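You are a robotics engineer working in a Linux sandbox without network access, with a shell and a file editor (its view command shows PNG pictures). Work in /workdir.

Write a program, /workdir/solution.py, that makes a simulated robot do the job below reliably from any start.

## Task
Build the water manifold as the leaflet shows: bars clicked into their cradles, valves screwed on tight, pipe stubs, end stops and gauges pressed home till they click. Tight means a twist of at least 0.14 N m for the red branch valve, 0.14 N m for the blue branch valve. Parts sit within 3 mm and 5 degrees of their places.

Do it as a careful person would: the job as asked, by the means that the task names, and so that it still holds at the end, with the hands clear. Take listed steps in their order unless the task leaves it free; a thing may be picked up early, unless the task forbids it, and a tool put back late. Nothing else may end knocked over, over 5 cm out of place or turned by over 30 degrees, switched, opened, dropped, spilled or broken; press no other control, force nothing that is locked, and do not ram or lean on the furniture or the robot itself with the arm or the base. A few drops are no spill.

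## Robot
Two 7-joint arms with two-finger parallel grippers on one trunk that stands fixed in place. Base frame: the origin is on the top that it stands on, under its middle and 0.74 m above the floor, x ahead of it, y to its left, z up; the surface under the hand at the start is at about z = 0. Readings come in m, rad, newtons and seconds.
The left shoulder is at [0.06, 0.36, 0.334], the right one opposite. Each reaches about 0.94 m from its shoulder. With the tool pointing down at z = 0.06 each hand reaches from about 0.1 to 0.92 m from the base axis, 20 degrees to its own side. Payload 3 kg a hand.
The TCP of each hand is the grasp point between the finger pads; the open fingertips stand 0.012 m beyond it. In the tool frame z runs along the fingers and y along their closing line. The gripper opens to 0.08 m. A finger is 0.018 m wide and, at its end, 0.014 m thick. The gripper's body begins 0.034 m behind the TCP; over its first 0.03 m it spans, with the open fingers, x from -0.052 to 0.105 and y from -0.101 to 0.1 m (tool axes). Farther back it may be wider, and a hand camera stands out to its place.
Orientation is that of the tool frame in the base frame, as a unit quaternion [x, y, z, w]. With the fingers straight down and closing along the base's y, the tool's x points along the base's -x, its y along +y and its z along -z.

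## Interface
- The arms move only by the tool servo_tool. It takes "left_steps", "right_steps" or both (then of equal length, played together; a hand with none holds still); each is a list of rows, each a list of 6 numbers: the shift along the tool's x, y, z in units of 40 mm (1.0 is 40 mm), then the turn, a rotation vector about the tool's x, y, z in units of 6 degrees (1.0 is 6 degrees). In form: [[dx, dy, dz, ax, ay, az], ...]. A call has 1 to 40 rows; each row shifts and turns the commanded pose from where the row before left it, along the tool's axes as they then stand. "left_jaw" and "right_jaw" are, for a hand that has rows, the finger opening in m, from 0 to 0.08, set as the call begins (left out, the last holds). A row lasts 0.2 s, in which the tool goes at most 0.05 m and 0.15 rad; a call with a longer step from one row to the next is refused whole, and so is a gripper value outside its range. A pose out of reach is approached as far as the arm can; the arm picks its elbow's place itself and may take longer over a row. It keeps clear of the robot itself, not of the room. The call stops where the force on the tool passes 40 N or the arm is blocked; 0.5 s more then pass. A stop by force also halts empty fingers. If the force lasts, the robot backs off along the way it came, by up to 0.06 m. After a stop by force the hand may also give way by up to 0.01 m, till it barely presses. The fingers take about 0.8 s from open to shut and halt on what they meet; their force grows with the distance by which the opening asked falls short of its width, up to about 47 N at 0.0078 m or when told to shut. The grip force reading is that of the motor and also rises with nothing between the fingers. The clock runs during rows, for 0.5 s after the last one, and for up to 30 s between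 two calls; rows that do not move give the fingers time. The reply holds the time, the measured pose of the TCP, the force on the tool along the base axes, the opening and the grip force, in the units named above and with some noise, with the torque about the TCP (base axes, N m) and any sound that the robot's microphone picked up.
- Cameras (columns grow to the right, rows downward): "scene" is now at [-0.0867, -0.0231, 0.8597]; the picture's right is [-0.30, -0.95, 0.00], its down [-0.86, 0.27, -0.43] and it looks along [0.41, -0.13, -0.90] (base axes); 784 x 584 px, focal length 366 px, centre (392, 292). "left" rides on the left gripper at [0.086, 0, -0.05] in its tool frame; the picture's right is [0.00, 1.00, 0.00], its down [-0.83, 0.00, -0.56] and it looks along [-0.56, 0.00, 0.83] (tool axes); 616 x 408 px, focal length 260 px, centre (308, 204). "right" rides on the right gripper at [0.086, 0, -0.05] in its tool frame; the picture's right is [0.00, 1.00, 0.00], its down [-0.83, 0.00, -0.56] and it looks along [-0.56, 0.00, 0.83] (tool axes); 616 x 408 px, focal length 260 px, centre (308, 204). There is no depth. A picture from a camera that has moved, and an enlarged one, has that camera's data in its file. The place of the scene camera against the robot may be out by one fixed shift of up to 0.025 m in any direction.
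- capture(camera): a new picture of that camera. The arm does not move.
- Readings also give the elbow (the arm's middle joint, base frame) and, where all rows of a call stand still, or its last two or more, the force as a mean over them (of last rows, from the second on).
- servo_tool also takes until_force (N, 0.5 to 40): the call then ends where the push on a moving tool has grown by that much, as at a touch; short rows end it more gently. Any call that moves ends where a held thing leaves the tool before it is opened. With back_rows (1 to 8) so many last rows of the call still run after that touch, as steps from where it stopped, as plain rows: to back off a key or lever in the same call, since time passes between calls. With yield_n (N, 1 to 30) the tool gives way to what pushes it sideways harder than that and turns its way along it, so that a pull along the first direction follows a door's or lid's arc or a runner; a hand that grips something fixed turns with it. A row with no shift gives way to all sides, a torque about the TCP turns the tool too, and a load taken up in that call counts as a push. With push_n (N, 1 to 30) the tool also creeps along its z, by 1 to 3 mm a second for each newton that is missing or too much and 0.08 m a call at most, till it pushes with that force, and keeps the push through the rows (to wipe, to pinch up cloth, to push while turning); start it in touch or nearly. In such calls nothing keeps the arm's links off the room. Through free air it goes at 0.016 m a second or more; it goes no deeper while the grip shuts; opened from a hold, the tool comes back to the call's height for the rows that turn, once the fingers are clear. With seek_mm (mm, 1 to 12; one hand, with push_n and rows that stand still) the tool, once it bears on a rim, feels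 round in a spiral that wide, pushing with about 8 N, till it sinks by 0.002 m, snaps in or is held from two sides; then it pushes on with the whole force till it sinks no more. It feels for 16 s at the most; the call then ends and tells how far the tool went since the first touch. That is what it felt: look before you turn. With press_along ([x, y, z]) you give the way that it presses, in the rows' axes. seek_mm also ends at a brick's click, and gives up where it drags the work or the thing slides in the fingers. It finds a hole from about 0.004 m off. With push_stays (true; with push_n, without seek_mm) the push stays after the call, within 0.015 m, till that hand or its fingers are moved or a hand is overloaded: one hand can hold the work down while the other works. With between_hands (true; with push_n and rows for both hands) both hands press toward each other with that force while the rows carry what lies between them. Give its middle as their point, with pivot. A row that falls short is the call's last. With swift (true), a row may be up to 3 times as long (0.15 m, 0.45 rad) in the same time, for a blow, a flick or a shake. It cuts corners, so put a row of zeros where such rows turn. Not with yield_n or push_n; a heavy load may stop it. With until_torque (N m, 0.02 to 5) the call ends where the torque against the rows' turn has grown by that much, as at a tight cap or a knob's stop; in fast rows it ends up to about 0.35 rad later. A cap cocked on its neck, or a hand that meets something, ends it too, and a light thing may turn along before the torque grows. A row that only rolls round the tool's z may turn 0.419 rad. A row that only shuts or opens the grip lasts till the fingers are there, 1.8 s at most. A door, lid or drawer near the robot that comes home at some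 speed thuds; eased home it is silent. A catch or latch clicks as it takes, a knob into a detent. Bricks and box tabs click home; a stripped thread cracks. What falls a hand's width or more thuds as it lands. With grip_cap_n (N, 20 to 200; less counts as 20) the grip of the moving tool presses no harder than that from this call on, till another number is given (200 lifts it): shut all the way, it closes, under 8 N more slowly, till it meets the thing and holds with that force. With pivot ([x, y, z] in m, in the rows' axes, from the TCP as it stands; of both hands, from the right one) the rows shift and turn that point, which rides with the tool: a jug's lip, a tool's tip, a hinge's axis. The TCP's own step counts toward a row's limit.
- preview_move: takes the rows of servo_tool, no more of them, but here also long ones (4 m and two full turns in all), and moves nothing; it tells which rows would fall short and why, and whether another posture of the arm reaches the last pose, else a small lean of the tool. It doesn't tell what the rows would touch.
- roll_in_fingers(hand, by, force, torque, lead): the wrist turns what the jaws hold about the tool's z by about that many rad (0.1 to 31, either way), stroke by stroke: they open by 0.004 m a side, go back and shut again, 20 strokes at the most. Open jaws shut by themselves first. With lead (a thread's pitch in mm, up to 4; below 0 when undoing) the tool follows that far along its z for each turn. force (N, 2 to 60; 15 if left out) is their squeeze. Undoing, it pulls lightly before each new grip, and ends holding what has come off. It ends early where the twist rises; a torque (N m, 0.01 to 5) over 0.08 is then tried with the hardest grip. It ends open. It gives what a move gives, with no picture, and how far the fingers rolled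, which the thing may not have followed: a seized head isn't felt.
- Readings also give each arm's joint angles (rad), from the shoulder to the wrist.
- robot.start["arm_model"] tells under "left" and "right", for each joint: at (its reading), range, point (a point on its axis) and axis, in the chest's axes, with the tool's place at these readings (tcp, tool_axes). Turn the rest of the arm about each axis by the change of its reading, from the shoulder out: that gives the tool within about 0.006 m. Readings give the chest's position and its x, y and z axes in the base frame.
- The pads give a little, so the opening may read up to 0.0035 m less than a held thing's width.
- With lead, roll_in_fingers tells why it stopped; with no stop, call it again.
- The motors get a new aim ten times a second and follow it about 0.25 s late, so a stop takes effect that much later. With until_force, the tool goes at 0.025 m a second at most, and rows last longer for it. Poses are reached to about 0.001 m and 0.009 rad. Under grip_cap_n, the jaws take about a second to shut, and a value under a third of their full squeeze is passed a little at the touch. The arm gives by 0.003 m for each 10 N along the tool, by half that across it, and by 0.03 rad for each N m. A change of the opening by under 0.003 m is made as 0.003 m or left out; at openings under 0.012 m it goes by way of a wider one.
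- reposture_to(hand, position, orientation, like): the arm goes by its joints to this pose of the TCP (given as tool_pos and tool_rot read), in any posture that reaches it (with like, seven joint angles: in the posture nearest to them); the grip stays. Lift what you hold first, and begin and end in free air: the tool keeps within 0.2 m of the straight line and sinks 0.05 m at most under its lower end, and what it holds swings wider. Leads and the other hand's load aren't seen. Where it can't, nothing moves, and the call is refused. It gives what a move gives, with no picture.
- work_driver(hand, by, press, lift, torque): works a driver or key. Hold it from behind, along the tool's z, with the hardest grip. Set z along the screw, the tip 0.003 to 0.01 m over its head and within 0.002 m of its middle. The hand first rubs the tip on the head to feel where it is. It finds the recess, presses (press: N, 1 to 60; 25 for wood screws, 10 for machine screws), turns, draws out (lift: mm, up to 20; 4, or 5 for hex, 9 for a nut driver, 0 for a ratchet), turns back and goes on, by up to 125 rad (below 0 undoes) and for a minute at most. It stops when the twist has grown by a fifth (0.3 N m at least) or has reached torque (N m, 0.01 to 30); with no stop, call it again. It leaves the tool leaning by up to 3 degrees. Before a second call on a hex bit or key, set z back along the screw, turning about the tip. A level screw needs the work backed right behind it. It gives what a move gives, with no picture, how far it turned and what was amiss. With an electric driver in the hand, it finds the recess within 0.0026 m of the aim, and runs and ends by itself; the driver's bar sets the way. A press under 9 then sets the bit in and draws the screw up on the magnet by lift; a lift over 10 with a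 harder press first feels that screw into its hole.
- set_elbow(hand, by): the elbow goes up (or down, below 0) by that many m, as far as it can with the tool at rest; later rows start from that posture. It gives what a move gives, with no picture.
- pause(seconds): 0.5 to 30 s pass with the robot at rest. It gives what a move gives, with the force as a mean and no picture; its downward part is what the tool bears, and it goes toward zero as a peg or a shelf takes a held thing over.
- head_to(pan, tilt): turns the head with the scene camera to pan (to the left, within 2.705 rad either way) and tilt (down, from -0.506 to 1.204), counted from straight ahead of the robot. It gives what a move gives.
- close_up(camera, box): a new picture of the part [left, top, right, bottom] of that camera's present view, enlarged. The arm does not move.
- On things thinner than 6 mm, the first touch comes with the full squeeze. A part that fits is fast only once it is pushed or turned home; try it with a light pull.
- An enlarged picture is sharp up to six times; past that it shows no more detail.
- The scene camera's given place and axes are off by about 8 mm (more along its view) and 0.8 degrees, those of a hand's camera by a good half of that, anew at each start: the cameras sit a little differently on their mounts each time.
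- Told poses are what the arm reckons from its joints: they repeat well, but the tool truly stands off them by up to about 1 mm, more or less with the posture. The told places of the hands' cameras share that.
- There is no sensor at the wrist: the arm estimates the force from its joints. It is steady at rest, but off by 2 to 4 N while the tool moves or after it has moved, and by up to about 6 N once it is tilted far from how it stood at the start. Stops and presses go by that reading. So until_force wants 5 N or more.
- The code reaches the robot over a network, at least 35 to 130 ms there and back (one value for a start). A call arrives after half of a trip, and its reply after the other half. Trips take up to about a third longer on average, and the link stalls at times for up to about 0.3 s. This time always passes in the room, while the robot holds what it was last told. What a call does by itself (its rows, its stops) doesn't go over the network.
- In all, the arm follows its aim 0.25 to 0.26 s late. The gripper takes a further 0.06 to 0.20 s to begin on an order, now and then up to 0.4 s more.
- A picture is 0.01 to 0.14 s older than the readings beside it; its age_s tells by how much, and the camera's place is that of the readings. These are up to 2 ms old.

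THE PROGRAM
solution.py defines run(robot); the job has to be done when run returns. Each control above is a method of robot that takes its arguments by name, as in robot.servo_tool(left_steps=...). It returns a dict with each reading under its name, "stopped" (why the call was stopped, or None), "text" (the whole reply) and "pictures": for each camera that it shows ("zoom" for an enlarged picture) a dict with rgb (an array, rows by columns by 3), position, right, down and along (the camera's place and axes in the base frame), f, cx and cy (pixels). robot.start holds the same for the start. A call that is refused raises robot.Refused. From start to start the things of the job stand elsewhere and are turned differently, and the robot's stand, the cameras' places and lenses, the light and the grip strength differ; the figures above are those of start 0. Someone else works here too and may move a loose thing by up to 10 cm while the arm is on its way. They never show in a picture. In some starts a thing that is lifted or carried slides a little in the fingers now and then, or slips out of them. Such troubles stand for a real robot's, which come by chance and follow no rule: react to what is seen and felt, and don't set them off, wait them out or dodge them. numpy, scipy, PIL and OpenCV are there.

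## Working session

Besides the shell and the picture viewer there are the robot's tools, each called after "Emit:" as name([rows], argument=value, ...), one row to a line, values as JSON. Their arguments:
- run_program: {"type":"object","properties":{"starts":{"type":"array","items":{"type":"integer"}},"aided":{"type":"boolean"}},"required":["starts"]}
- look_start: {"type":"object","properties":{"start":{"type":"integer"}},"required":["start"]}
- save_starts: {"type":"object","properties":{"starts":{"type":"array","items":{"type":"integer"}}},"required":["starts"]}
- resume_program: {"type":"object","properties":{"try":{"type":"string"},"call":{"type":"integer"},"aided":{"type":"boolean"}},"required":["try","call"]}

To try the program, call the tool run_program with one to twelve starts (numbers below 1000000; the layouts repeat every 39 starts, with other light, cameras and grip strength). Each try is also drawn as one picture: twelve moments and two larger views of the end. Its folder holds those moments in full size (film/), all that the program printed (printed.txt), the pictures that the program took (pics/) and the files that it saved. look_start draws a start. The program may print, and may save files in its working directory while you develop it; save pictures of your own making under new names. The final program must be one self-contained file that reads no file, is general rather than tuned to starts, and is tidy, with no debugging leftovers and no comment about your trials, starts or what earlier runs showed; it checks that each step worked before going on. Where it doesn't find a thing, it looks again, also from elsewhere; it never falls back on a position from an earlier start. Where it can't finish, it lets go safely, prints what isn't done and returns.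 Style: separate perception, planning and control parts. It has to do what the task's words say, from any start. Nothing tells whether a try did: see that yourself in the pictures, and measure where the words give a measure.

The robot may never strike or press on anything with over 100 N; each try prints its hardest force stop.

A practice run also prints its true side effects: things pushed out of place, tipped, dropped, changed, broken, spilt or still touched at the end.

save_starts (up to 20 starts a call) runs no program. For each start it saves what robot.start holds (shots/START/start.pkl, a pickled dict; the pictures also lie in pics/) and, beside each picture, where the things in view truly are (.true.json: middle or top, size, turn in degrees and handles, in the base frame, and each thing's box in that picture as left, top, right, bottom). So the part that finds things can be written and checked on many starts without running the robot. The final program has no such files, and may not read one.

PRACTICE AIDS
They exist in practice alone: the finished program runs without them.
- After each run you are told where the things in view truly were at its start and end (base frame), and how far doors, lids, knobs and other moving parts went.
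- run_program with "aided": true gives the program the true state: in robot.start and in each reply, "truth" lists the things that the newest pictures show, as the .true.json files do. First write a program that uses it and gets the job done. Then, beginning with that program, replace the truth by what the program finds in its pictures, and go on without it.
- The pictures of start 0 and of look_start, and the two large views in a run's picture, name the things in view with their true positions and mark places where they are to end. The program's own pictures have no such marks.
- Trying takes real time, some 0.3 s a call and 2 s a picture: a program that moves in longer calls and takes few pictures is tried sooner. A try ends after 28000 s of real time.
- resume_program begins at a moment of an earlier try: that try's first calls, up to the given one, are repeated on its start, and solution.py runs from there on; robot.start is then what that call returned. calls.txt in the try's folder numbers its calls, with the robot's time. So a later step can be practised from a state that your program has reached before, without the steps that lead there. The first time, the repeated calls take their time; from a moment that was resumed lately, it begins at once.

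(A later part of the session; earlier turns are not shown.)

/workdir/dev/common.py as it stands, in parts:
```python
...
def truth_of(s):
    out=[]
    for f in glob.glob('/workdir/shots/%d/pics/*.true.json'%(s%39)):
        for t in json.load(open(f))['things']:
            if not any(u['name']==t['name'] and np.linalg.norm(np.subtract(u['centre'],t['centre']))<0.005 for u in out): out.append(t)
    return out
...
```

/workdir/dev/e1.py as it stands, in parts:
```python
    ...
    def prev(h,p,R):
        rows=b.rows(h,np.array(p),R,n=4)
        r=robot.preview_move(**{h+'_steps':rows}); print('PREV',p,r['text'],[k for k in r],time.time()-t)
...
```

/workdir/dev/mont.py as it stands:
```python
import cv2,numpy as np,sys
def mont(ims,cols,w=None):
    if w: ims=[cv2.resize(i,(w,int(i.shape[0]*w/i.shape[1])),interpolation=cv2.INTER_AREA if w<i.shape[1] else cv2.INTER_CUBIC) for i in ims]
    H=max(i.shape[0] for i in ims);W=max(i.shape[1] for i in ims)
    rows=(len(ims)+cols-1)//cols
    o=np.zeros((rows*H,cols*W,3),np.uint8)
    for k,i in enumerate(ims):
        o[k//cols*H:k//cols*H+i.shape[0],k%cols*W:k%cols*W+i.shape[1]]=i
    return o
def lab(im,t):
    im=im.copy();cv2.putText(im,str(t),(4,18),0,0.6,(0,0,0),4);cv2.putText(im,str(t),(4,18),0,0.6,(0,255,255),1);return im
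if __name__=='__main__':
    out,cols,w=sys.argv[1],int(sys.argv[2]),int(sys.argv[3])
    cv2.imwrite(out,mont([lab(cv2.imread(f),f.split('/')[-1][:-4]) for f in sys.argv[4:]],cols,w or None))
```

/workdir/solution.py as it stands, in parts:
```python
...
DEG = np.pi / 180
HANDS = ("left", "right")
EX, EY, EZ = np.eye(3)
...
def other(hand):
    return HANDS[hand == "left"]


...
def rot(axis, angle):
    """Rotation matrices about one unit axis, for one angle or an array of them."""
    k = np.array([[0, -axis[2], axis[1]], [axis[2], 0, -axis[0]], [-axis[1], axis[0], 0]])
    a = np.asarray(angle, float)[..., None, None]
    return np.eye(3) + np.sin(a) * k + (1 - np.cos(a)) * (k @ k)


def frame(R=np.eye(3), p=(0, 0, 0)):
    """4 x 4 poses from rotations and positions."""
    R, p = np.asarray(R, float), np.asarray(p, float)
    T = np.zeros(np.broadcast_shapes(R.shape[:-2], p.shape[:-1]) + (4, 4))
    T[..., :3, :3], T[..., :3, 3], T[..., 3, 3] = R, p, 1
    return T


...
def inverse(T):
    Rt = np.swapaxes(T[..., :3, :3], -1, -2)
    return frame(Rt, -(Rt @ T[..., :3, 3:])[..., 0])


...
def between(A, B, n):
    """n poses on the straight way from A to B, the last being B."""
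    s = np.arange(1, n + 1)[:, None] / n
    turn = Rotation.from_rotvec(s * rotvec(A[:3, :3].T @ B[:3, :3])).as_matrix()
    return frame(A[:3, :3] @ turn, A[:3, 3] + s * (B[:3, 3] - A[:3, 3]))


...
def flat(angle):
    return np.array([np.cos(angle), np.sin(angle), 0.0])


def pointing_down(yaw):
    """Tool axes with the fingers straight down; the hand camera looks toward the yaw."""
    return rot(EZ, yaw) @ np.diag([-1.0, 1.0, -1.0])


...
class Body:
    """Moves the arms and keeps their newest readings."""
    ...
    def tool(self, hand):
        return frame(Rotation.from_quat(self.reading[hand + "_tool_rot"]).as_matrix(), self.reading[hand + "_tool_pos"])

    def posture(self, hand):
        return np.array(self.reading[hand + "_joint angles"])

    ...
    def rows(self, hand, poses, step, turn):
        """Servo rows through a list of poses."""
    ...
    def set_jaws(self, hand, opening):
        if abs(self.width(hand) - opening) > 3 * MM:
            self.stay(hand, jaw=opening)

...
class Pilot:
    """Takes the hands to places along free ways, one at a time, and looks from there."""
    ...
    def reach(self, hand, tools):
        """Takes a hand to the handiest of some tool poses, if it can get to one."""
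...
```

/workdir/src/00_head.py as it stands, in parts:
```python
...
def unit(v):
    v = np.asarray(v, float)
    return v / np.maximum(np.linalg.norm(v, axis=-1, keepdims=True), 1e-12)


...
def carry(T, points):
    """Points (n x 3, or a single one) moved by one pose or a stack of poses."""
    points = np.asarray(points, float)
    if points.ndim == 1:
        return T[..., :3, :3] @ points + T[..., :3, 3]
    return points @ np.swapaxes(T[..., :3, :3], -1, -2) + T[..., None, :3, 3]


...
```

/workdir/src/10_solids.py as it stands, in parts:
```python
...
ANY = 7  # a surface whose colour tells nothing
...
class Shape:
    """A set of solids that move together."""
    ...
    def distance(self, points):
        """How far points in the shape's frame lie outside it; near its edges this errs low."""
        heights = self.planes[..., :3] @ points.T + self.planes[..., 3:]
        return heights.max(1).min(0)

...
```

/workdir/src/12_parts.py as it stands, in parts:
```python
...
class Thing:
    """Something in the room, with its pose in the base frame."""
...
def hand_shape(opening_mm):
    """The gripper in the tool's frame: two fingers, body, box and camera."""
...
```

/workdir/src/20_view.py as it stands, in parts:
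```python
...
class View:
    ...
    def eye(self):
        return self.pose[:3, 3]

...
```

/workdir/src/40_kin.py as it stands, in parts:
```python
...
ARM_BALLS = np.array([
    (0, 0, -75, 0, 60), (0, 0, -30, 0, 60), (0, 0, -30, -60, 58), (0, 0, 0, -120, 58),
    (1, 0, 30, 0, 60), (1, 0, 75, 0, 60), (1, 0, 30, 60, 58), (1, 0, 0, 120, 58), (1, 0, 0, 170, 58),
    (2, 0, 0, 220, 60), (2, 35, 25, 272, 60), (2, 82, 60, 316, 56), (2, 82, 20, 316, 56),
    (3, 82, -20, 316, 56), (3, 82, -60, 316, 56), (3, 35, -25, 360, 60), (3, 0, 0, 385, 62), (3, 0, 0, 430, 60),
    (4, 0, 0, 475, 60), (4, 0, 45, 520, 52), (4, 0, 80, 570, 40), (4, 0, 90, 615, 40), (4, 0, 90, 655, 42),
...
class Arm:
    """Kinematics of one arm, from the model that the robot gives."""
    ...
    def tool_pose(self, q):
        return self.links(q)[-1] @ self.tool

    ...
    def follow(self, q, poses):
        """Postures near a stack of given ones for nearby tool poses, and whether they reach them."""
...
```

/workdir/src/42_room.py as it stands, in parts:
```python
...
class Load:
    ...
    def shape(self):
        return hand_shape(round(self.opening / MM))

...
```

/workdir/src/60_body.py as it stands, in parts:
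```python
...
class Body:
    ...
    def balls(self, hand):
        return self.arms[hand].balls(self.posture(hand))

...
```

```bash
cd /workdir && sed -n 2,62p runs/030_start13/log.txt | cut -c1-200 | grep -v "update new"; ls runs/030_start13/o*hold.jpg
```

```text
 128.0 #102   approach ([0.2, -0.0, -0.0], [0.0, 0.0, -1.2])
 139.8 #109   took w 0.0314 44.9
 147.3 #116   hold 0.66 [-2.7, 0.2, 2.7] [1.6, -1.3, -0.2]
 155.3 #122 PLAN blue bar 13s right carry blue bar [178.7, -508.6, 14.0] w 40.0 lean [0.0, 0.0] to [203.4, -678.8, 14.2] cost 8.1
 179.8 #130   approach ([0.3, 2.1, 0.0], [0.0, 0.0, -0.6])
 194.3 #140   hold 0.49 [-2.3, 0.3, 4.0] [-0.0, 0.1, 0.2]
 194.3 #140   took w 0.0401 44.6
 205.9 #146   hold 0.79 [-1.3, -1.5, 0.4] [-0.0, -0.4, -0.1]
 213.8 #152 PLAN blue bar 5s right carry blue bar [202.5, -676.5, 14.0] w 20.0 lean [48.0, 42.0] to [200.9, -680.2, 44.9] cost 6.9
 224.9 #157   approach ([1.5, -0.1, 1.6], [-0.0, -0.0, 0.0])
 237.8 #167   hold 0.43 [-7.4, 0.0, 1.1] [-0.4, -17.7, -0.1]
 237.8 #167   took w 0.0197 44.9
 247.3 #173   hold 0.51 [-0.2, -0.8, 2.8] [0.3, -4.5, 0.3]
 249.7 #175     servo stopped in row 3 (right hand): touch heard None pos [192.6, -682.7, 48.3] F [1.7, -1.1, -3.8] w 0.0197
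 253.6 #177     servo stopped in row 1 (right hand): touch heard None pos [192.5, -683.5, 48.3] F [1.5, -0.1, 1.2] w 0.0197
 259.6 #182 PLAN blue bar 3s right mount blue bar [203.9, -677.5, 20.0] w 28.0 lean [0.0, 0.2] to [362.6, -232.1, 38.0] cost 4.0
 268.4 #186   approach ([-1.8, -1.8, 0.0], [0.0, 0.0, -0.1])
 281.3 #196   hold 0.80 [-1.6, -0.7, 3.8] [-0.1, -0.8, 0.1]
 281.3 #196   took w 0.0281 44.6
 290.0 #203   hold 0.81 [2.1, 0.2, -0.0] [-0.0, -0.0, -0.0]
 290.0 #203   aim part-nominal [1.4, -1.0, 0.0] tool [363.6, -232.7, 41.8]
 292.8 #207   hold 0.84 [-0.1, -0.1, -0.1] [-0.0, -0.1, 0.1]
 292.8 #207   aim part-nominal [1.0, -2.7, 0.0] tool [363.0, -234.4, 41.7]
 299.2 #213     servo stopped in row 2 (right hand): touch heard None pos [362.7, -233.7, 43.5] F [0.0, -1.3, -4.5] w 0.0281
 301.9 #215     servo stopped in row 1 (right hand): touch heard None pos [362.7, -234.2, 43.5] F [1.3, -0.8, -4.3] w 0.0281
 310.0 #221     servo e tool passed its limit at 40 N (the readings are from after the stop) heard None pos [361.7, -234.6, 42.7] F [0.8, -0.1, -5.0] w 0.0281
 310.9 #222     servo e tool passed its limit at 40 N (the readings are from after the stop) heard None pos [361.7, -234.4, 41.8] F [1.4, -0.4, -4.2] w 0.0281
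 312.4 #222   press False F [1.0, 0.0, 0.0] zero [1.0, -1.0, -5.0]
 312.4 #222   release at home+ [-1.3, -0.0, 0.1] [-0.1, 0.4, -0.0]
 314.8 #224 PRESS_HOME blue bar
 329.6 #233     servo stopped in row 3 (left hand): touch heard None pos [362.2, -252.2, 78.8] F [-1.9, -0.2, 2.0] w 0.0
 333.5 #235     servo stopped in row 1 (left hand): touch heard None pos [362.2, -252.1, 78.8] F [-1.5, -0.3, 2.2] w 0.0
 356.9 #251   press False F [-1.0, 3.0, 36.0] zero [1.0, -2.0, 0.0]
 356.9 #252     servo e tool passed its limit at 42 N (the readings are from after the stop) heard None pos [361.6, -252.0, 78.5] F [-1.7, 0.1, 3.9] w 0.0
 359.8 #253 PRESS_HOME blue bar
 361.8 #256     servo stopped in row 3 (left hand): touch heard None pos [362.8, -252.9, 79.0] F [0.3, 0.3, 0.1] w 0.0
 365.7 #258     servo stopped in row 1 (left hand): touch heard None pos [362.7, -252.9, 79.1] F [0.2, -0.7, 0.0] w 0.0
 390.5 #275   press False F [-1.0, 4.0, 37.0] zero [-0.0, -0.0, 0.0]
 390.5 #276     servo e tool passed its limit at 43 N (the readings are from after the stop) heard None pos [362.6, -252.7, 78.7] F [-0.1, -0.6, 3.4] w 0.0
 393.1 #277 PRESS_HOME blue bar
 395.1 #280     servo stopped in row 3 (left hand): touch heard None pos [362.2, -252.3, 78.8] F [0.1, 0.7, 0.2] w 0.0
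 399.0 #282     servo stopped in row 1 (left hand): touch heard None pos [362.1, -252.3, 78.8] F [-0.4, 0.9, 0.7] w 0.0
 423.8 #299   press False F [-0.0, 3.0, 37.0] zero [-2.0, -1.0, -0.0]
 423.8 #300     servo e tool passed its limit at 41 N (the readings are from after the stop) heard None pos [361.9, -251.7, 78.8] F [-0.4, 0.2, 1.1] w 0.0
 426.4 #301 PLAN red bar 4s left mount red bar [152.5, 89.9, 20.0] w 28.0 lean [0.0, 0.2] to [268.0, -231.6, 37.8] cost 5.6
 436.7 #306   approach ([-1.4, 0.5, 0.0], [0.0, 0.0, -0.1])
 449.5 #316   hold 0.84 [-1.3, 0.3, 1.3] [0.0, -0.9, 0.0]
 449.5 #316   took w 0.0281 44.8
 461.0 #323   hold 0.84 [-2.8, 0.5, -0.1] [0.0, -0.0, 0.1]
 461.0 #323   aim part-nominal [0.0, -0.1, 0.0] tool [268.8, -235.8, 39.1]
 464.1 #327   hold 0.85 [-0.1, -0.2, -0.0] [0.0, -0.0, -0.0]
 464.1 #327   aim part-nominal [0.2, -0.0, 0.0] tool [268.8, -235.8, 39.1]
 470.6 #333     servo stopped in row 2 (left hand): touch heard None pos [268.7, -236.3, 43.0] F [-3.1, -1.3, -6.9] w 0.0281
 473.3 #335     servo stopped in row 1 (left hand): touch heard None pos [268.8, -236.0, 42.9] F [-3.0, -1.2, -5.8] w 0.0281
 492.5 #348   press False F [-1.0, 2.0, 33.0] zero [-2.0, -1.0, -5.0]
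 498.8 #352   release at home+ [-1.2, 3.1, 3.4] [0.1, 0.2, -0.1]
 501.2 #354 PRESS_HOME red bar
 509.0 #358     servo stopped in row 3 (left hand): touch heard None pos [267.6, -251.8, 78.8] F [-0.9, -0.7, 0.0] w 0.0
 512.8 #360     servo stopped in row 1 (left hand): touch heard None pos [267.6, -251.8, 78.8] F [-0.8, -0.5, 0.2] w 0.0
 536.2 #376   press False F [-2.0, 5.0, 36.0] zero [-1.0, -1.0, -0.0]
 536.2 #377     servo e tool passed its limit at 42 N (the readings are from after the stop) heard None pos [266.8, -251.7, 78.6] F [-2.9, -2.0, 0.6] w 0.0002
runs/030_start13/o0116_hold.jpg
runs/030_start13/o0140_hold.jpg
runs/030_start13/o0146_hold.jpg
runs/030_start13/o0167_hold.jpg
runs/030_start13/o0173_hold.jpg
runs/030_start13/o0196_hold.jpg
runs/030_start13/o0203_hold.jpg
runs/030_start13/o0207_hold.jpg
runs/030_start13/o0316_hold.jpg
runs/030_start13/o0323_hold.jpg
runs/030_start13/o0327_hold.jpg
```

```bash
cd /workdir && python3 dev/mont.py v/a.png 2 700 runs/030_start13/o0203_hold.jpg runs/030_start13/o0207_hold.jpg runs/030_start13/o0323_hold.jpg runs/030_start13/o0327_hold.jpg; ls runs/030_start13/film; cd dev; python3 -c "
from common import *
for t in truth_of(13):
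    if 'bar' in t['name'] or 'board' in t['name'] or 'cradle' in t['name']: print(t)
"
```

```text
00_0s.png
01_24s.png
02_50s.png
03_74s.png
04_130s.png
05_169s.png
06_222s.png
07_274s.png
08_340s.png
09_420s.png
10_518s.png
11_608s.png
{'name': 'hot manifold bar', 'centre': [0.153, 0.088, 0.02], 'size': [0.23, 0.028, 0.04], 'yaw': -76.0, 'tilt': 0, 'foot_top_z': [0.0, 0.04], 'box': [273, 350, 354, 417]}
{'name': 'cold manifold bar', 'centre': [0.179, -0.51, 0.014], 'size': [0.23, 0.028, 0.04], 'yaw': -178.0, 'tilt': 90, 'foot_top_z': [0.0, 0.028]}
```

View /workdir/v/a.png

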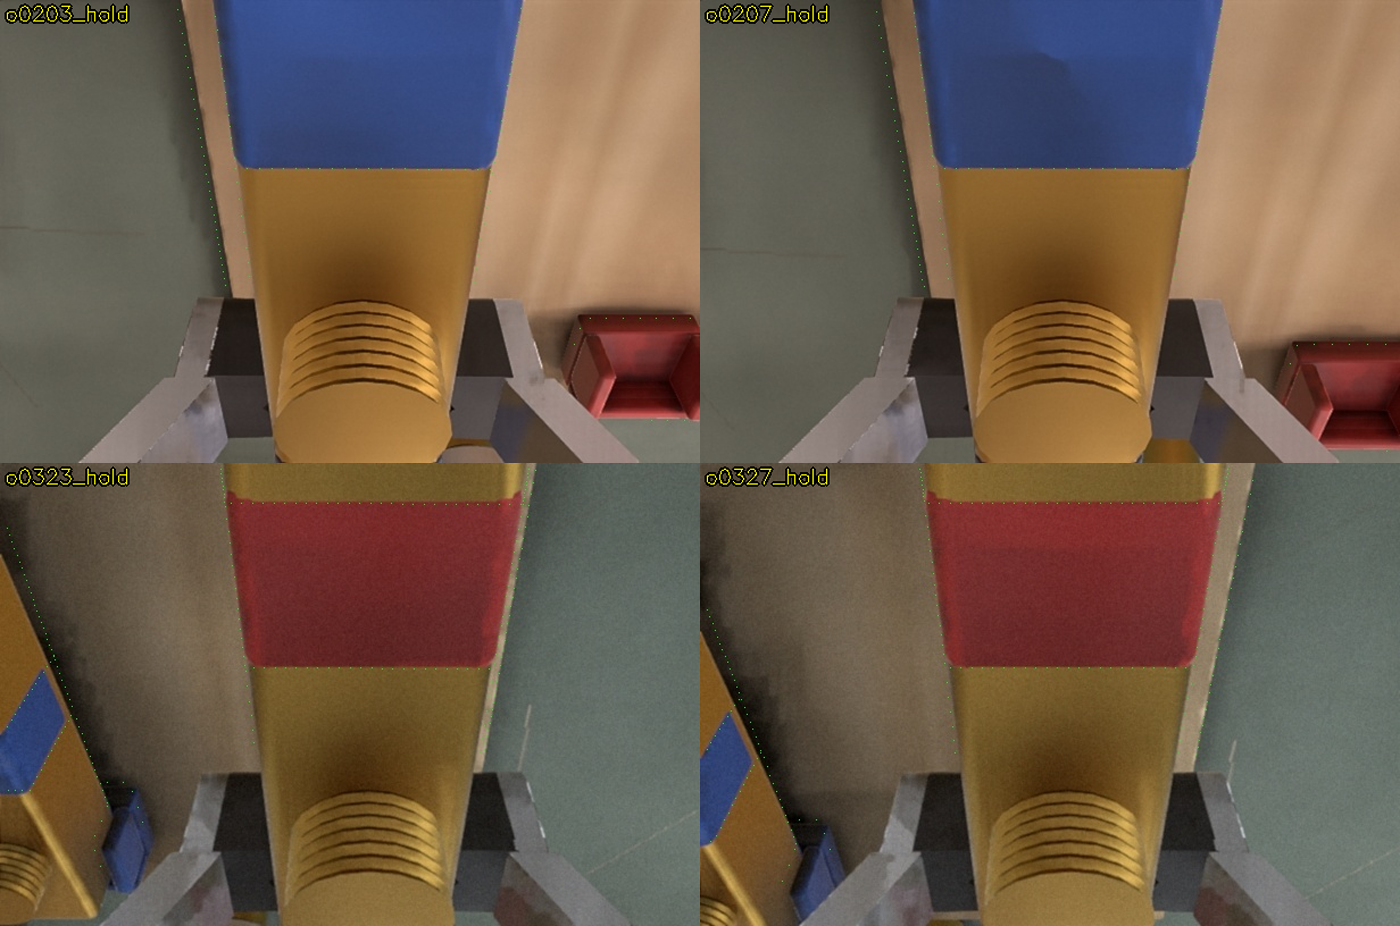

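```bash
cd /workdir && grep -n "press False" -B12 -A12 runs/030_start1/log.txt | cut -c1-190 | grep -v "update new" | head -50; ls runs/030_start{26,2,3,6}/*unconf.jpg | head -30 | tr '\n' ' '; python3 dev/mont.py v/a.png 3 460 runs/030_start26/o0175_unconf.jpg runs/030_start2/o0157_unconf.jpg runs/030_start3/o0129_unconf.jpg runs/030_start6/o0217_unconf.jpg runs/030_start2/o0259_hold.jpg runs/030_start12/o0192_hold.jpg
```

```text
219-2079.9 #949     roll_ the twist at the wrist rose to the torque asked for heard None pos [267.7, -172.1, 109.1] F [-2.1, -1.7, -0.6] w 0.0356 rolled 0.0 2 M [0.18, -0.31, 0.14]
220-2093.4 #951     roll_ the twist at the wrist rose to the torque asked for heard None pos [267.8, -172.0, 108.9] F [-0.1, -2.0, -1.3] w 0.0356 rolled 0.0 2 M [0.31, -0.06, 0.01]
221-2106.5 #953     roll_ the twist at the wrist rose to the torque asked for heard None pos [268.1, -171.6, 108.7] F [-0.4, -2.2, -1.3] w 0.0356 rolled 0.017 2 M [0.39, 0.08, -0.08]
222-2122.3 #958   valve 0.76 [-1.9, 0.4, -2.6] [-0.0, -0.0, 91.3]
223-2122.3 #958 PLAN red short stub 6s left mount red short stub [420.4, 64.1, 40.0] w 16.0 lean [0.0, 0.1] to [265.8, -330.6, 146.8] cost 6.5
225-2134.4 #963   approach ([-0.5, -0.6, 0.0], [0.0, 0.0, -0.0])
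226-2146.0 #970   took w 0.0155 39.1
227-2158.0 #978   hold 0.97 [0.2, -1.6, 0.1] [0.1, -0.1, -0.0]
228-2158.0 #978   aim part-nominal [3.0, 2.1, 0.0] tool [268.9, -330.1, 146.9]
229-2161.1 #982   hold 0.96 [0.7, 0.2, 0.0] [0.0, -0.0, 0.0]
230-2161.1 #982   aim part-nominal [3.2, 2.3, -0.0] tool [268.5, -330.0, 146.9]
231:2221.9 #1018   press False F [-0.0, 1.0, 2.0] zero [-1.0, -2.0, -2.0]
232-2221.9 #1018   release at home+ [-0.1, -0.3, 1.8] [0.3, -0.1, -0.1]
233-2224.6 #1020 PRESS_HOME red short stub
234-2232.8 #1025 PRESS_HOME red short stub
235-2239.3 #1029 PRESS_HOME red short stub
236-2255.6 #1038 END ['blue bar', 'blue valve', 'blue valve', 'blue valve', 'red valve', 'red valve', 'blue short stub', 'blue short stub', 'red short stub', 'red short stub', 'blue long stu
runs/030_start2/o0157_unconf.jpg runs/030_start26/o0175_unconf.jpg runs/030_start26/o0203_unconf.jpg runs/030_start26/o0246_unconf.jpg runs/030_start26/o0273_unconf.jpg runs/030_start26/o0300_unconf.jpg runs/030_start26/o0344_unconf.jpg runs/030_start26/o0371_unconf.jpg runs/030_start26/o0399_unconf.jpg runs/030_start26/o0427_unconf.jpg runs/030_start26/o0471_unconf.jpg runs/030_start26/o0498_unconf.jpg runs/030_start26/o0526_unconf.jpg runs/030_start26/o0554_unconf.jpg runs/030_start26/o0582_unconf.jpg runs/030_start3/o0129_unconf.jpg runs/030_start6/o0156_unconf.jpg runs/030_start6/o0217_unconf.jpg 
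```

View /workdir/v/a.png

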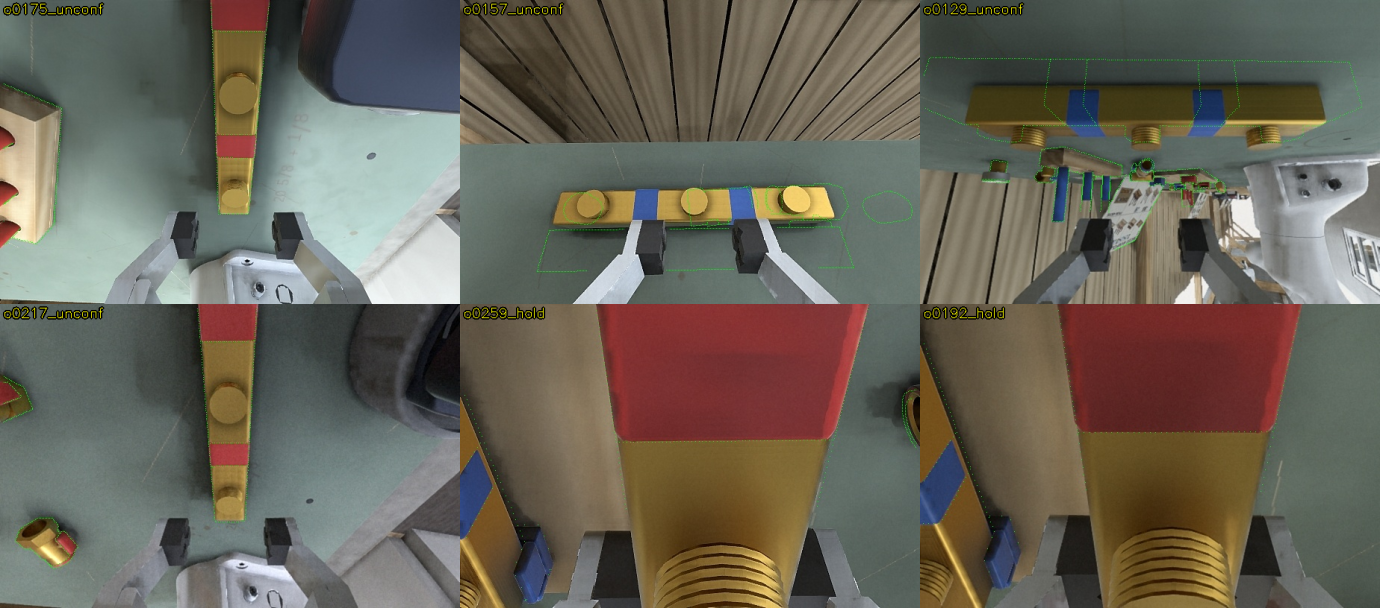

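```bash
cd /workdir && sed -n 978,1038p runs/030_start1/calls.txt | awk '{printf "%s:%s:%s ", $1,$2,substr($4,1,3)}'; echo; ls runs/030_start1/film; python3 - <<'E'
import cv2,numpy as np,glob
f=sorted(glob.glob('runs/030_start1/film/*'))[-1];a=cv2.imread(f);print(a.shape)
b=cv2.imread('runs/030_start1/o0982_hold.jpg');b=cv2.resize(b,(int(b.shape[1]*a.shape[0]/b.shape[0]),a.shape[0]))
cv2.imwrite('v/a.png',np.hstack([a,b]))
E
```

```text
978:2158.2:clo 979:2160.0:ser 980:2161.1:pau 981:2161.2:cap 982:2161.3:clo 983:2163.1:ser 984:2164.3:ser 985:2165.6:ser 986:2166.8:ser 987:2167.8:ser 988:2169.2:ser 989:2170.8:ser 990:2172.4:ser 991:2174.0:ser 992:2175.8:ser 993:2177.4:ser 994:2179.0:ser 995:2180.7:ser 996:2182.3:ser 997:2183.9:ser 998:2185.5:ser 999:2187.2:ser 1000:2188.8:ser 1001:2190.4:ser 1002:2192.0:ser 1003:2193.7:ser 1004:2195.5:ser 1005:2197.3:ser 1006:2199.1:ser 1007:2200.9:ser 1008:2202.8:ser 1009:2204.6:ser 1010:2206.4:ser 1011:2208.2:ser 1012:2210.0:ser 1013:2211.8:ser 1014:2213.9:ser 1015:2215.9:ser 1016:2217.9:ser 1017:2219.9:ser 1018:2221.9:ser 1019:2223.0:ser 1020:2224.6:ser 1021:2226.0:ser 1022:2227.2:rep 1023:2228.2:ser 1024:2230.9:ser 1025:2232.8:ser 1026:2233.9:rep 1027:2234.9:ser 1028:2237.5:ser 1029:2239.3:ser 1030:2240.4:rep 1031:2241.4:ser 1032:2243.9:ser 1033:2245.8:ser 1034:2248.5:rep 1035:2250.5:rep 1036:2252.2:rep 1037:2254.6:rep 1038:2255.6:rep 
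00_0s.png
01_49s.png
02_83s.png
03_185s.png
04_302s.png
05_471s.png
06_654s.png
07_952s.png
08_1254s.png
09_1564s.png
10_1904s.png
11_2256s.png
(400, 640, 3)
```

View /workdir/v/a.png

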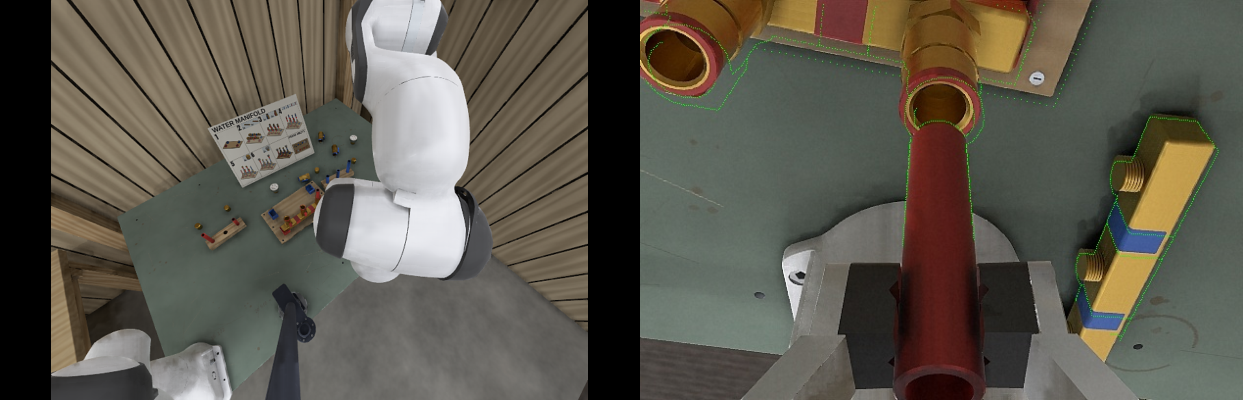

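```bash
cd /workdir
cat > dev/x2.py <<'E'

import pickle
def run(robot):
    body=Body(robot);pilot=Pilot(body);sc=pilot.scene
    seed=int(abs(robot.start['left_tool_pos'][0]*1e4+robot.start['right_tool_pos'][1]*1e5))
    rnd=np.random.default_rng(seed);out=[];n=0
    sc.bench=np.array([(-0.06,-0.75),(0.8,0.6)])
    for hand in HANDS:
        arm=body.arms[hand];k=0
        for _ in range(200):
            if k>=16: break
            which=rnd.choice(3,p=[.4,.3,.3]);c=[arm.foot,np.zeros(3),body.arms[other(hand)].foot][which]
            az=rnd.uniform(-100,100)*DEG if which==0 else rnd.uniform(-60,60)*DEG
            p=c+rnd.uniform(.27,.33)*flat(az)+.2*EZ
            R=pointing_down(rnd.uniform(0,6.3))@rot(EY,rnd.choice([0,0,0,15,-15,30,-28,44])*DEG)
            body.set_jaws(hand,0.04)
            if not pilot.reach(hand,frame(R,p)[None]): continue
            k+=1;T=body.tool(hand)
            for j in range(8):
                z=rnd.choice([0.018,0.018,0.05,0.1,0.15]);a=az+rnd.uniform(-.35,.35)
                A=frame(T[:3,:3],c+.26*flat(a)+z*EZ);B=frame(T[:3,:3],c+.07*flat(a)+z*EZ)
                poses=np.r_[A[None],between(A,B,38)];rows=[];here=T
                for P in poses:
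                    m=inverse(here)@P;rows.append([*m[:3,3]/.04,0,0,0]);here=P
                try: r=robot.preview_move(**{hand+'_steps':np.array(rows).tolist()})
                except robot.Refused as e: r={'text':'REF '+str(e)}
                r={a:b for a,b in r.items() if a!='pictures'}
                out.append((hand,which,body.posture(hand),body.posture(other(hand)),poses,r))
                if n<3: print(r);n+=1
    pickle.dump((out,{k:v for k,v in robot.start.items() if k!='pictures'}),open('prev.pkl','wb'))
    print(len(out))
E
cat src/*.py dev/x2.py > solution.py
```

```text
(no output)
```

Emit:
run_program(starts=[0,2,3])

```text
start 0: the program ran to its end; ended at 257 s after 384 calls; force stops 0; side effects: none; picture: runs/031_start0/film.png
truly, at the start (base frame, m): hot manifold bar middle [0.15, 0.171, 0.02], turned -107.0 degrees; red branch valve middle [0.371, 0.022, 0.014], turned -170.0 degrees; long red pipe stub middle [0.374, 0.219, 0.055], turned -76.0 degrees; pressure gauge middle [0.522, -0.159, 0.02], turned -81.0 degrees; red branch valve middle [0.259, 0.068, 0.029], turned -90.0 degrees; short red pipe stub middle [0.388, 0.16, 0.04], turned -76.0 degrees; end stop middle [0.476, 0.183, 0.013], turned -71.0 degrees; red branch valve middle [0.334, 0.294, 0.014], turned -5.0 degrees; short red pipe stub middle [0.402, 0.102, 0.04], turned -76.0 degrees; end stop middle [0.592, 0.208, 0.013], turned -99.0 degrees; cold manifold bar middle [0.302, -0.477, 0.02], turned -72.0 degrees; blue branch valve middle [0.143, -0.232, 0.014], turned -10.0 degrees; short blue pipe stub middle [0.423, -0.42, 0.04], turned -92.0 degrees; end stop middle [0.498, -0.392, 0.013], turned -95.0 degrees; blue branch valve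 middle [0.587, -0.538, 0.014], turned 129.0 degrees; short blue pipe stub middle [0.422, -0.48, 0.04], turned -92.0 degrees
truly, at the end (base frame, m): hot manifold bar middle [0.15, 0.171, 0.02], turned -107.0 degrees; red branch valve middle [0.371, 0.022, 0.014], turned -170.0 degrees; long red pipe stub middle [0.374, 0.219, 0.055], turned -76.0 degrees; pressure gauge middle [0.522, -0.159, 0.02], turned -81.0 degrees; red branch valve middle [0.259, 0.068, 0.029], turned -90.0 degrees; short red pipe stub middle [0.388, 0.16, 0.04], turned -76.0 degrees; end stop middle [0.476, 0.183, 0.013], turned -71.0 degrees; red branch valve middle [0.334, 0.294, 0.014], turned -5.0 degrees; short red pipe stub middle [0.402, 0.102, 0.04], turned -76.0 degrees; end stop middle [0.592, 0.208, 0.013], turned -99.0 degrees; cold manifold bar middle [0.302, -0.477, 0.02], turned -72.0 degrees; blue branch valve middle [0.143, -0.232, 0.014], turned -10.0 degrees; short blue pipe stub middle [0.423, -0.42, 0.04], turned -92.0 degrees; end stop middle [0.498, -0.392, 0.013], turned -95.0 degrees; blue branch valve middle [0.587, -0.538, 0.014], turned 129.0 degrees; short blue pipe stub middle [0.422, -0.48, 0.04], turned -92.0 degrees
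{'stopped': None, 'text': "left hand would fall short: row 22, 23, 24, 25, 26, 27, 28, 29, 30, 31, 32, 33, 34, 35, 36, 37, 38, 39 (row 22: the arm would meet the robot's body; short by 0.004 m and 0.0 rad; no clear posture reaches the last pose from here)", 'left hand would fall short': "row 22, 23, 24, 25, 26, 27, 28, 29, 30, 31, 32, 33, 34, 35, 36, 37, 38, 39 (row 22: the arm would meet the robot's body; short by 0.004 m and 0.0 rad; no clear posture reaches the last pose from here)"}
{'stopped': None, 'text': "left hand would fall short: row 24, 25, 26, 27, 28, 29, 30, 31, 32, 33, 34, 35, 36, 37, 38, 39 (row 24: the arm would meet the robot's body; short by 0.007 m and 0.0 rad; no clear posture reaches the last pose from here)", 'left hand would fall short': "row 24, 25, 26, 27, 28, 29, 30, 31, 32, 33, 34, 35, 36, 37, 38, 39 (row 24: the arm would meet the robot's body; short by 0.007 m and 0.0 rad; no clear posture reaches the last pose from here)"}
{'stopped': None, 'text': 'left hand would fall short: row 17, 18, 19, 20, 21, 22, 23, 24, 25, 26, 27, 28, 29, 30, 31, 32, 33, 34, 35, 36, 37, 38, 39 (row 17: joint 4 at its end (1 is at the shoulder); short by 0.004 m and 0.0 rad; no clear posture reaches the last pose from here)', 'left hand would fall short': 'row 17, 18, 19, 20, 21, 22, 23, 24, 25, 26, 27, 28, 29, 30, 31, 32, 33, 34, 35, 36, 37, 38, 39 (row 17: joint 4 at its end (1 is at the shoulder); short by 0.004 m and 0.0 rad; no clear posture reaches the last pose from here)'}
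256

start 2: the program ran to its end; ended at 253 s after 380 calls; force stops 0; side effects: none; picture: runs/031_start2/film.png
truly, at the start (base frame, m): hot manifold bar middle [0.168, 0.195, 0.02], turned -89.0 degrees; red branch valve middle [0.156, -0.076, 0.014], turned 15.0 degrees; long red pipe stub middle [0.374, 0.237, 0.055], turned -85.0 degrees; pressure gauge middle [0.472, -0.025, 0.02], turned -126.0 degrees; red branch valve middle [0.255, 0.134, 0.029], turned -68.0 degrees; short red pipe stub middle [0.379, 0.177, 0.04], turned -85.0 degrees; end stop middle [0.454, 0.154, 0.013], turned -61.0 degrees; red branch valve middle [0.185, 0.371, 0.014], turned 91.0 degrees; short red pipe stub middle [0.384, 0.117, 0.04], turned -85.0 degrees; end stop middle [0.477, 0.335, 0.013], turned -83.0 degrees; cold manifold bar middle [0.189, -0.413, 0.014], turned 73.0 degrees; blue branch valve middle [0.472, -0.181, 0.014], turned -88.0 degrees; short blue pipe stub middle [0.396, -0.309, 0.04], turned -98.0 degrees; end stop middle [0.458, -0.243, 0.013], turned -75.0 degrees; blue branch valve middle [0.302, -0.42, 0.014], turned 99.0 degrees; short blue pipe stub middle [0.387, -0.368, 0.04], turned -98.0 degrees
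truly, at the end (base frame, m): hot manifold bar middle [0.168, 0.195, 0.02], turned -89.0 degrees; red branch valve middle [0.156, -0.076, 0.014], turned 15.0 degrees; long red pipe stub middle [0.374, 0.237, 0.055], turned -85.0 degrees; pressure gauge middle [0.472, -0.025, 0.02], turned -126.0 degrees; red branch valve middle [0.255, 0.134, 0.029], turned -68.0 degrees; short red pipe stub middle [0.379, 0.177, 0.04], turned -85.0 degrees; end stop middle [0.454, 0.154, 0.013], turned -61.0 degrees; red branch valve middle [0.185, 0.371, 0.014], turned 91.0 degrees; short red pipe stub middle [0.384, 0.117, 0.04], turned -85.0 degrees; end stop middle [0.477, 0.335, 0.013], turned -83.0 degrees; cold manifold bar middle [0.189, -0.413, 0.014], turned 73.0 degrees; blue branch valve middle [0.472, -0.181, 0.014], turned -88.0 degrees; short blue pipe stub middle [0.396, -0.309, 0.04], turned -98.0 degrees; end stop middle [0.458, -0.243, 0.013], turned -75.0 degrees; blue branch valve middle [0.302, -0.42, 0.014], turned 99.0 degrees; short blue pipe stub middle [0.387, -0.368, 0.04], turned -98.0 degrees
{'stopped': None, 'text': "left hand would fall short: row 31, 32, 33, 34, 35, 36, 37, 38, 39 (row 31: the arm would meet the robot's body; short by 0.006 m and 0.0 rad; no clear posture reaches the last pose from here; it does with the tool turned by [0.471, 0.192, 0.087] rad about the base axes)", 'left hand would fall short': "row 31, 32, 33, 34, 35, 36, 37, 38, 39 (row 31: the arm would meet the robot's body; short by 0.006 m and 0.0 rad; no clear posture reaches the last pose from here; it does with the tool turned by [0.471, 0.192, 0.087] rad about the base axes)"}
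{'stopped': None, 'text': "left hand would fall short: row 34, 35, 36, 37, 38, 39 (row 34: the arm would meet the robot's body; short by 0.003 m and 0.0 rad; no clear posture reaches the last pose from here; it does with the tool turned by [0.209, 0.471, 0.0] rad about the base axes)", 'left hand would fall short': "row 34, 35, 36, 37, 38, 39 (row 34: the arm would meet the robot's body; short by 0.003 m and 0.0 rad; no clear posture reaches the last pose from here; it does with the tool turned by [0.209, 0.471, 0.0] rad about the base axes)"}
{'stopped': None, 'text': "left hand would fall short: row 33, 34, 35, 36, 37, 38, 39 (row 33: the arm would meet the robot's body; short by 0.005 m and 0.0 rad; no clear posture reaches the last pose from here)", 'left hand would fall short': "row 33, 34, 35, 36, 37, 38, 39 (row 33: the arm would meet the robot's body; short by 0.005 m and 0.0 rad; no clear posture reaches the last pose from here)"}
256

start 3: the program ran to its end; ended at 251 s after 380 calls; force stops 0; side effects: none; picture: runs/031_start3/film.png
truly, at the start (base frame, m): hot manifold bar middle [0.238, 0.089, 0.02], turned -93.0 degrees; red branch valve middle [0.071, -0.112, 0.014], turned -44.0 degrees; long red pipe stub middle [0.396, 0.157, 0.055], turned -87.0 degrees; pressure gauge middle [0.295, -0.083, 0.02], turned -146.0 degrees; red branch valve middle [0.321, 0.014, 0.014], turned 107.0 degrees; short red pipe stub middle [0.399, 0.098, 0.04], turned -87.0 degrees; end stop middle [0.549, 0.063, 0.013], turned -84.0 degrees; red branch valve middle [0.411, 0.242, 0.014], turned 167.0 degrees; short red pipe stub middle [0.402, 0.038, 0.04], turned -87.0 degrees; end stop middle [0.477, 0.087, 0.013], turned -94.0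 degrees; cold manifold bar middle [0.138, -0.609, 0.014], turned 131.0 degrees; blue branch valve middle [0.375, -0.423, 0.014], turned -8.0 degrees; short blue pipe stub middle [0.393, -0.547, 0.04], turned -96.0 degrees; end stop middle [0.48, -0.503, 0.013], turned -59.0 degrees; blue branch valve middle [0.624, -0.517, 0.014], turned 65.0 degrees; short blue pipe stub middle [0.387, -0.607, 0.04], turned -96.0 degrees
truly, at the end (base frame, m): hot manifold bar middle [0.238, 0.089, 0.02], turned -93.0 degrees; red branch valve middle [0.071, -0.112, 0.014], turned -44.0 degrees; long red pipe stub middle [0.396, 0.157, 0.055], turned -87.0 degrees; pressure gauge middle [0.295, -0.083, 0.02], turned -146.0 degrees; red branch valve middle [0.321, 0.014, 0.014], turned 107.0 degrees; short red pipe stub middle [0.399, 0.098, 0.04], turned -87.0 degrees; end stop middle [0.549, 0.063, 0.013], turned -84.0 degrees; red branch valve middle [0.411, 0.242, 0.014], turned 167.0 degrees; short red pipe stub middle [0.402, 0.038, 0.04], turned -87.0 degrees; end stop middle [0.477, 0.087, 0.013], turned -94.0 degrees; pipe holder middle [0.399, 0.098, 0.013], turned -87.0 degrees
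{'stopped': None, 'text': "left hand would fall short: row 5, 8, 9, 10, 11, 12, 13, 14, 15, 16, 17, 18, 19, 20, 21, 22, 23, 24, 25, 26, 27, 28, 29, 30, 31, 32, 33, 34, 35, 36, 37, 38, 39 (row 5: the arm would meet the robot's body; short by 0.003 m and 0.0 rad; no clear posture reaches the last pose from here)", 'left hand would fall short': "row 5, 8, 9, 10, 11, 12, 13, 14, 15, 16, 17, 18, 19, 20, 21, 22, 23, 24, 25, 26, 27, 28, 29, 30, 31, 32, 33, 34, 35, 36, 37, 38, 39 (row 5: the arm would meet the robot's body; short by 0.003 m and 0.0 rad; no clear posture reaches the last pose from here)"}
{'stopped': None, 'text': "left hand would fall short: row 9, 10, 11, 12, 13, 14, 15, 16, 17, 18, 19, 20, 21, 22, 23, 24, 25, 26, 27, 28, 29, 30, 31, 32, 33, 34, 35, 36, 37, 38, 39 (row 9: the arm would meet the robot's body; short by 0.003 m and 0.0 rad; no clear posture reaches the last pose from here)", 'left hand would fall short': "row 9, 10, 11, 12, 13, 14, 15, 16, 17, 18, 19, 20, 21, 22, 23, 24, 25, 26, 27, 28, 29, 30, 31, 32, 33, 34, 35, 36, 37, 38, 39 (row 9: the arm would meet the robot's body; short by 0.003 m and 0.0 rad; no clear posture reaches the last pose from here)"}
{'stopped': None, 'text': "left hand would fall short: row 7, 13, 14, 15, 16, 17, 18, 19, 20, 21, 22, 23, 24, 25, 26, 27, 28, 29, 30, 31, 32, 33, 34, 35, 36, 37, 38, 39 (row 7: the arm would meet the robot's body; short by 0.004 m and 0.0 rad; no clear posture reaches the last pose from here)", 'left hand would fall short': "row 7, 13, 14, 15, 16, 17, 18, 19, 20, 21, 22, 23, 24, 25, 26, 27, 28, 29, 30, 31, 32, 33, 34, 35, 36, 37, 38, 39 (row 7: the arm would meet the robot's body; short by 0.004 m and 0.0 rad; no clear posture reaches the last pose from here)"}
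256
```

```bash
cd /workdir && cat > dev/q2.py <<'E'
from common import *
import re
D=[];why=Counter()
for s in (0,2,3):
    out,start=pickle.load(open('runs/031_start%d/prev.pkl'%s,'rb'));arms={h:Arm(start,h) for h in HANDS}
    for hand,which,q,qo,poses,r in out:
        t=r['text'];m=re.search(r'\(row (\d+): ([^;]*); short by ([\d.]+) m and ([\d.]+)',t)
        why[m.group(2) if m else t[:40]]+=1
        if not m or 'joint' in m.group(2): continue
        k=int(m.group(1))-1
        if k<1: continue
        arm=arms[hand];p=q[None]
        for P in np.r_[between(arm.tool_pose(q),poses[0],8),poses[1:k+1]]: p,ok=arm.follow(p,P[None])
        T=poses[k].copy();T[:3,3]-=unit(poses[k][:3,3]-poses[k-1][:3,3])*float(m.group(3))
        p,ok=arm.follow(p,T[None])
        D.append((hand,which,p[0],qo,T,m.group(2),s))
print(why);pickle.dump(D,open('v/bound.pkl','wb'))
sh=hand_shape(40);names=['f','f2','f','f2','body','box','stalk','cam']
for hand,which,q,qo,T,w,s in sorted(D,key=lambda d:d[1])[::3]:
    arm=arms[hand];b=arm.balls(q);o=arms[other(hand)].balls(qo);res={}
    for nm,th in (('own',Thing('arm foot',ANY,frame(p=arm.foot))),('mast',Thing('mast',ANY,np.eye(4))),('oth',Thing('arm foot',ANY,frame(p=arms[other(hand)].foot)))):
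        P=carry(inverse(T),th.points);d=[Shape([so]).distance(P).min() for so in sh.solids];j=np.argmin(d);res[nm+':'+names[j]]=d[j]
        far=np.flatnonzero(arm.ball_links[:-6]>=2);d=th.shape.distance(carry(inverse(th.pose),b[far,:3]))-b[far,3];res[nm+':L%d'%arm.ball_links[far[d.argmin()]]]=d.min()
    for nm,bb in (('trunk',b[arm.ball_links<=1]),('oarm',o)):
        res[nm+':hand']=(sh.distance(carry(inverse(T),bb[:,:3]))-bb[:,3]).min()
        wr=b[len(ARM_BALLS)-6:-6] if nm=='trunk' else b[:-6];res[nm+':link']=(np.linalg.norm(wr[:,None,:3]-bb[None,:,:3],axis=-1)-wr[:,None,3]-bb[None,:,3]).min()
    print(hand[0],which,w[15:22],'z%3.0f'%(T[2,3]*1e3),' '.join('%s %.0f'%(k,v*1e3) for k,v in sorted(res.items(),key=lambda r:r[1])[:3]))
E
python3 dev/q2.py > v/o.txt; head -1 v/o.txt; wc -l v/o.txt; awk 'NR>1 && NR%3==0' v/o.txt
```

```text
Counter({"the arm would meet the robot's body": 472, 'every row is in reach': 81, 'the arm would meet the other arm': 63, 'joint 4 at its end (1 is at the shoulder)': 60, 'joint 2, 4 at its end (1 is at the shoulder)': 30, 'joint 1, 4 at its end (1 is at the shoulder)': 20, 'joint 4, 7 at its end (1 is at the shoulder)': 16, 'joint 4, 5 at its end (1 is at the shoulder)': 8, 'joint 5, 7 at its end (1 is at the shoulder)': 6, 'joint 3, 4 at its end (1 is at the shoulder)': 4, 'joint 7 at its end (1 is at the shoulder)': 2, 'joint 1, 4, 7 at its end (1 is at the shoulder)': 2, "the arm can't take that pose from this posture": 2, 'the arm is stretched': 1, 'joint 2, 7 at its end (1 is at the shoulder)': 1})
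145 v/o.txt
l 0 eet the z 50 trunk:hand 19 own:cam 25 own:L5 84
l 0 eet the z 18 own:body 19 trunk:hand 39 own:L6 51
r 0 eet the z 18 own:body 4 trunk:link 38 trunk:hand 49
r 0 eet the z150 trunk:link 2 own:L5 51 mast:L2 64
r 0 eet the z 18 own:L4 20 trunk:link 21 own:body 23
r 0 eet the z 18 mast:L3 15 own:body 16 trunk:hand 31
l 0 eet the z 18 own:body 14 own:L6 29 trunk:hand 55
l 0 eet the z150 trunk:link 6 trunk:hand 30 own:body 32
r 0 eet the z 18 trunk:link -2 own:L4 20 own:body 30
r 0 eet the z100 trunk:link 9 own:L4 47 own:f 53
l 0 eet the z 18 mast:L4 12 trunk:link 31 own:body 49
l 0 eet the z 18 trunk:link -21 own:L4 -16 mast:L3 -8
l 0 eet the z 18 own:f 32 trunk:link 49 own:L5 72
l 0 eet the z 18 own:body 16 mast:L2 24 trunk:hand 56
r 0 eet the z 50 trunk:link 8 own:body 16 trunk:hand 20
r 0 eet the z 18 own:body 12 trunk:hand 29 trunk:link 30
l 1 eet the z 18 mast:L4 -51 mast:cam -9 oth:body 118
l 1 eet the z 50 mast:L5 -26 mast:box -11 own:body 115
l 1 eet the z100 mast:body -19 mast:L6 28 own:L2 95
r 1 eet the z 18 mast:L4 -70 mast:box -5 oth:body 135
l 1 eet the z 18 mast:L5 -37 mast:box -4 oth:body 79
l 1 eet the z 18 mast:L5 -39 mast:body -14 oarm:hand 112
l 1 eet the z 18 mast:L5 -12 mast:box -8 own:body 108
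l 1 eet the z150 mast:L6 -34 mast:body -16 trunk:hand 103
l 1 eet the z150 mast:L4 -75 mast:body -19 trunk:link 85
r 1 eet the z 18 mast:L6 -26 mast:body -8 own:body 96
r 1 eet the z100 mast:L4 -67 mast:box -3 trunk:link 60
l 1 eet the z150 mast:L4 -78 mast:body -18 oarm:link 62
l 1 eet the z 18 mast:L4 -55 mast:body -14 oth:cam 127
l 1 eet the z100 mast:L6 -34 mast:body -20 oarm:hand 80
l 1 eet the z 18 mast:body -15 mast:L6 0 trunk:link 48
r 1 eet the z 18 mast:cam -11 mast:L2 31 own:L4 75
r 1 eet the z150 mast:L4 -58 mast:body -4 trunk:hand 58
r 1 eet the z 50 mast:L4 -72 mast:f 1 oth:body 96
l 2 eet the z 18 oarm:link 4 mast:L2 22 oth:box 25
l 2 eet the z150 oarm:link 12 mast:L4 27 oarm:hand 43
l 2 eet the z 18 oth:body 15 oarm:link 35 oth:L5 68
r 2 eet the z 50 oarm:link 4 oth:box 46 mast:L4 50
r 2 eet the z150 mast:L4 -41 oarm:hand -5 oth:body -2
r 2 eet the z 18 oth:body 12 oarm:link 15 mast:L2 42
l 2 eet the z 18 mast:L4 -47 oth:cam 14 oarm:link 20
l 2 eet the z 50 oth:body 20 oarm:link 26 oarm:hand 27
l 2 eet the z 18 mast:L2 -13 oth:body 15 oarm:hand 26
r 2 eet the z150 oarm:hand 3 oarm:link 9 mast:L4 19
l 2 eet the z100 oarm:link -37 mast:L2 24 oth:L4 31
l 2 eet the z 18 mast:L2 15 oth:body 19 oarm:hand 36
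l 2 eet the z100 mast:L2 -17 oarm:link 13 oth:body 27
r 2 eet the z 18 mast:L2 -17 oarm:link 3 oth:L5 42
```

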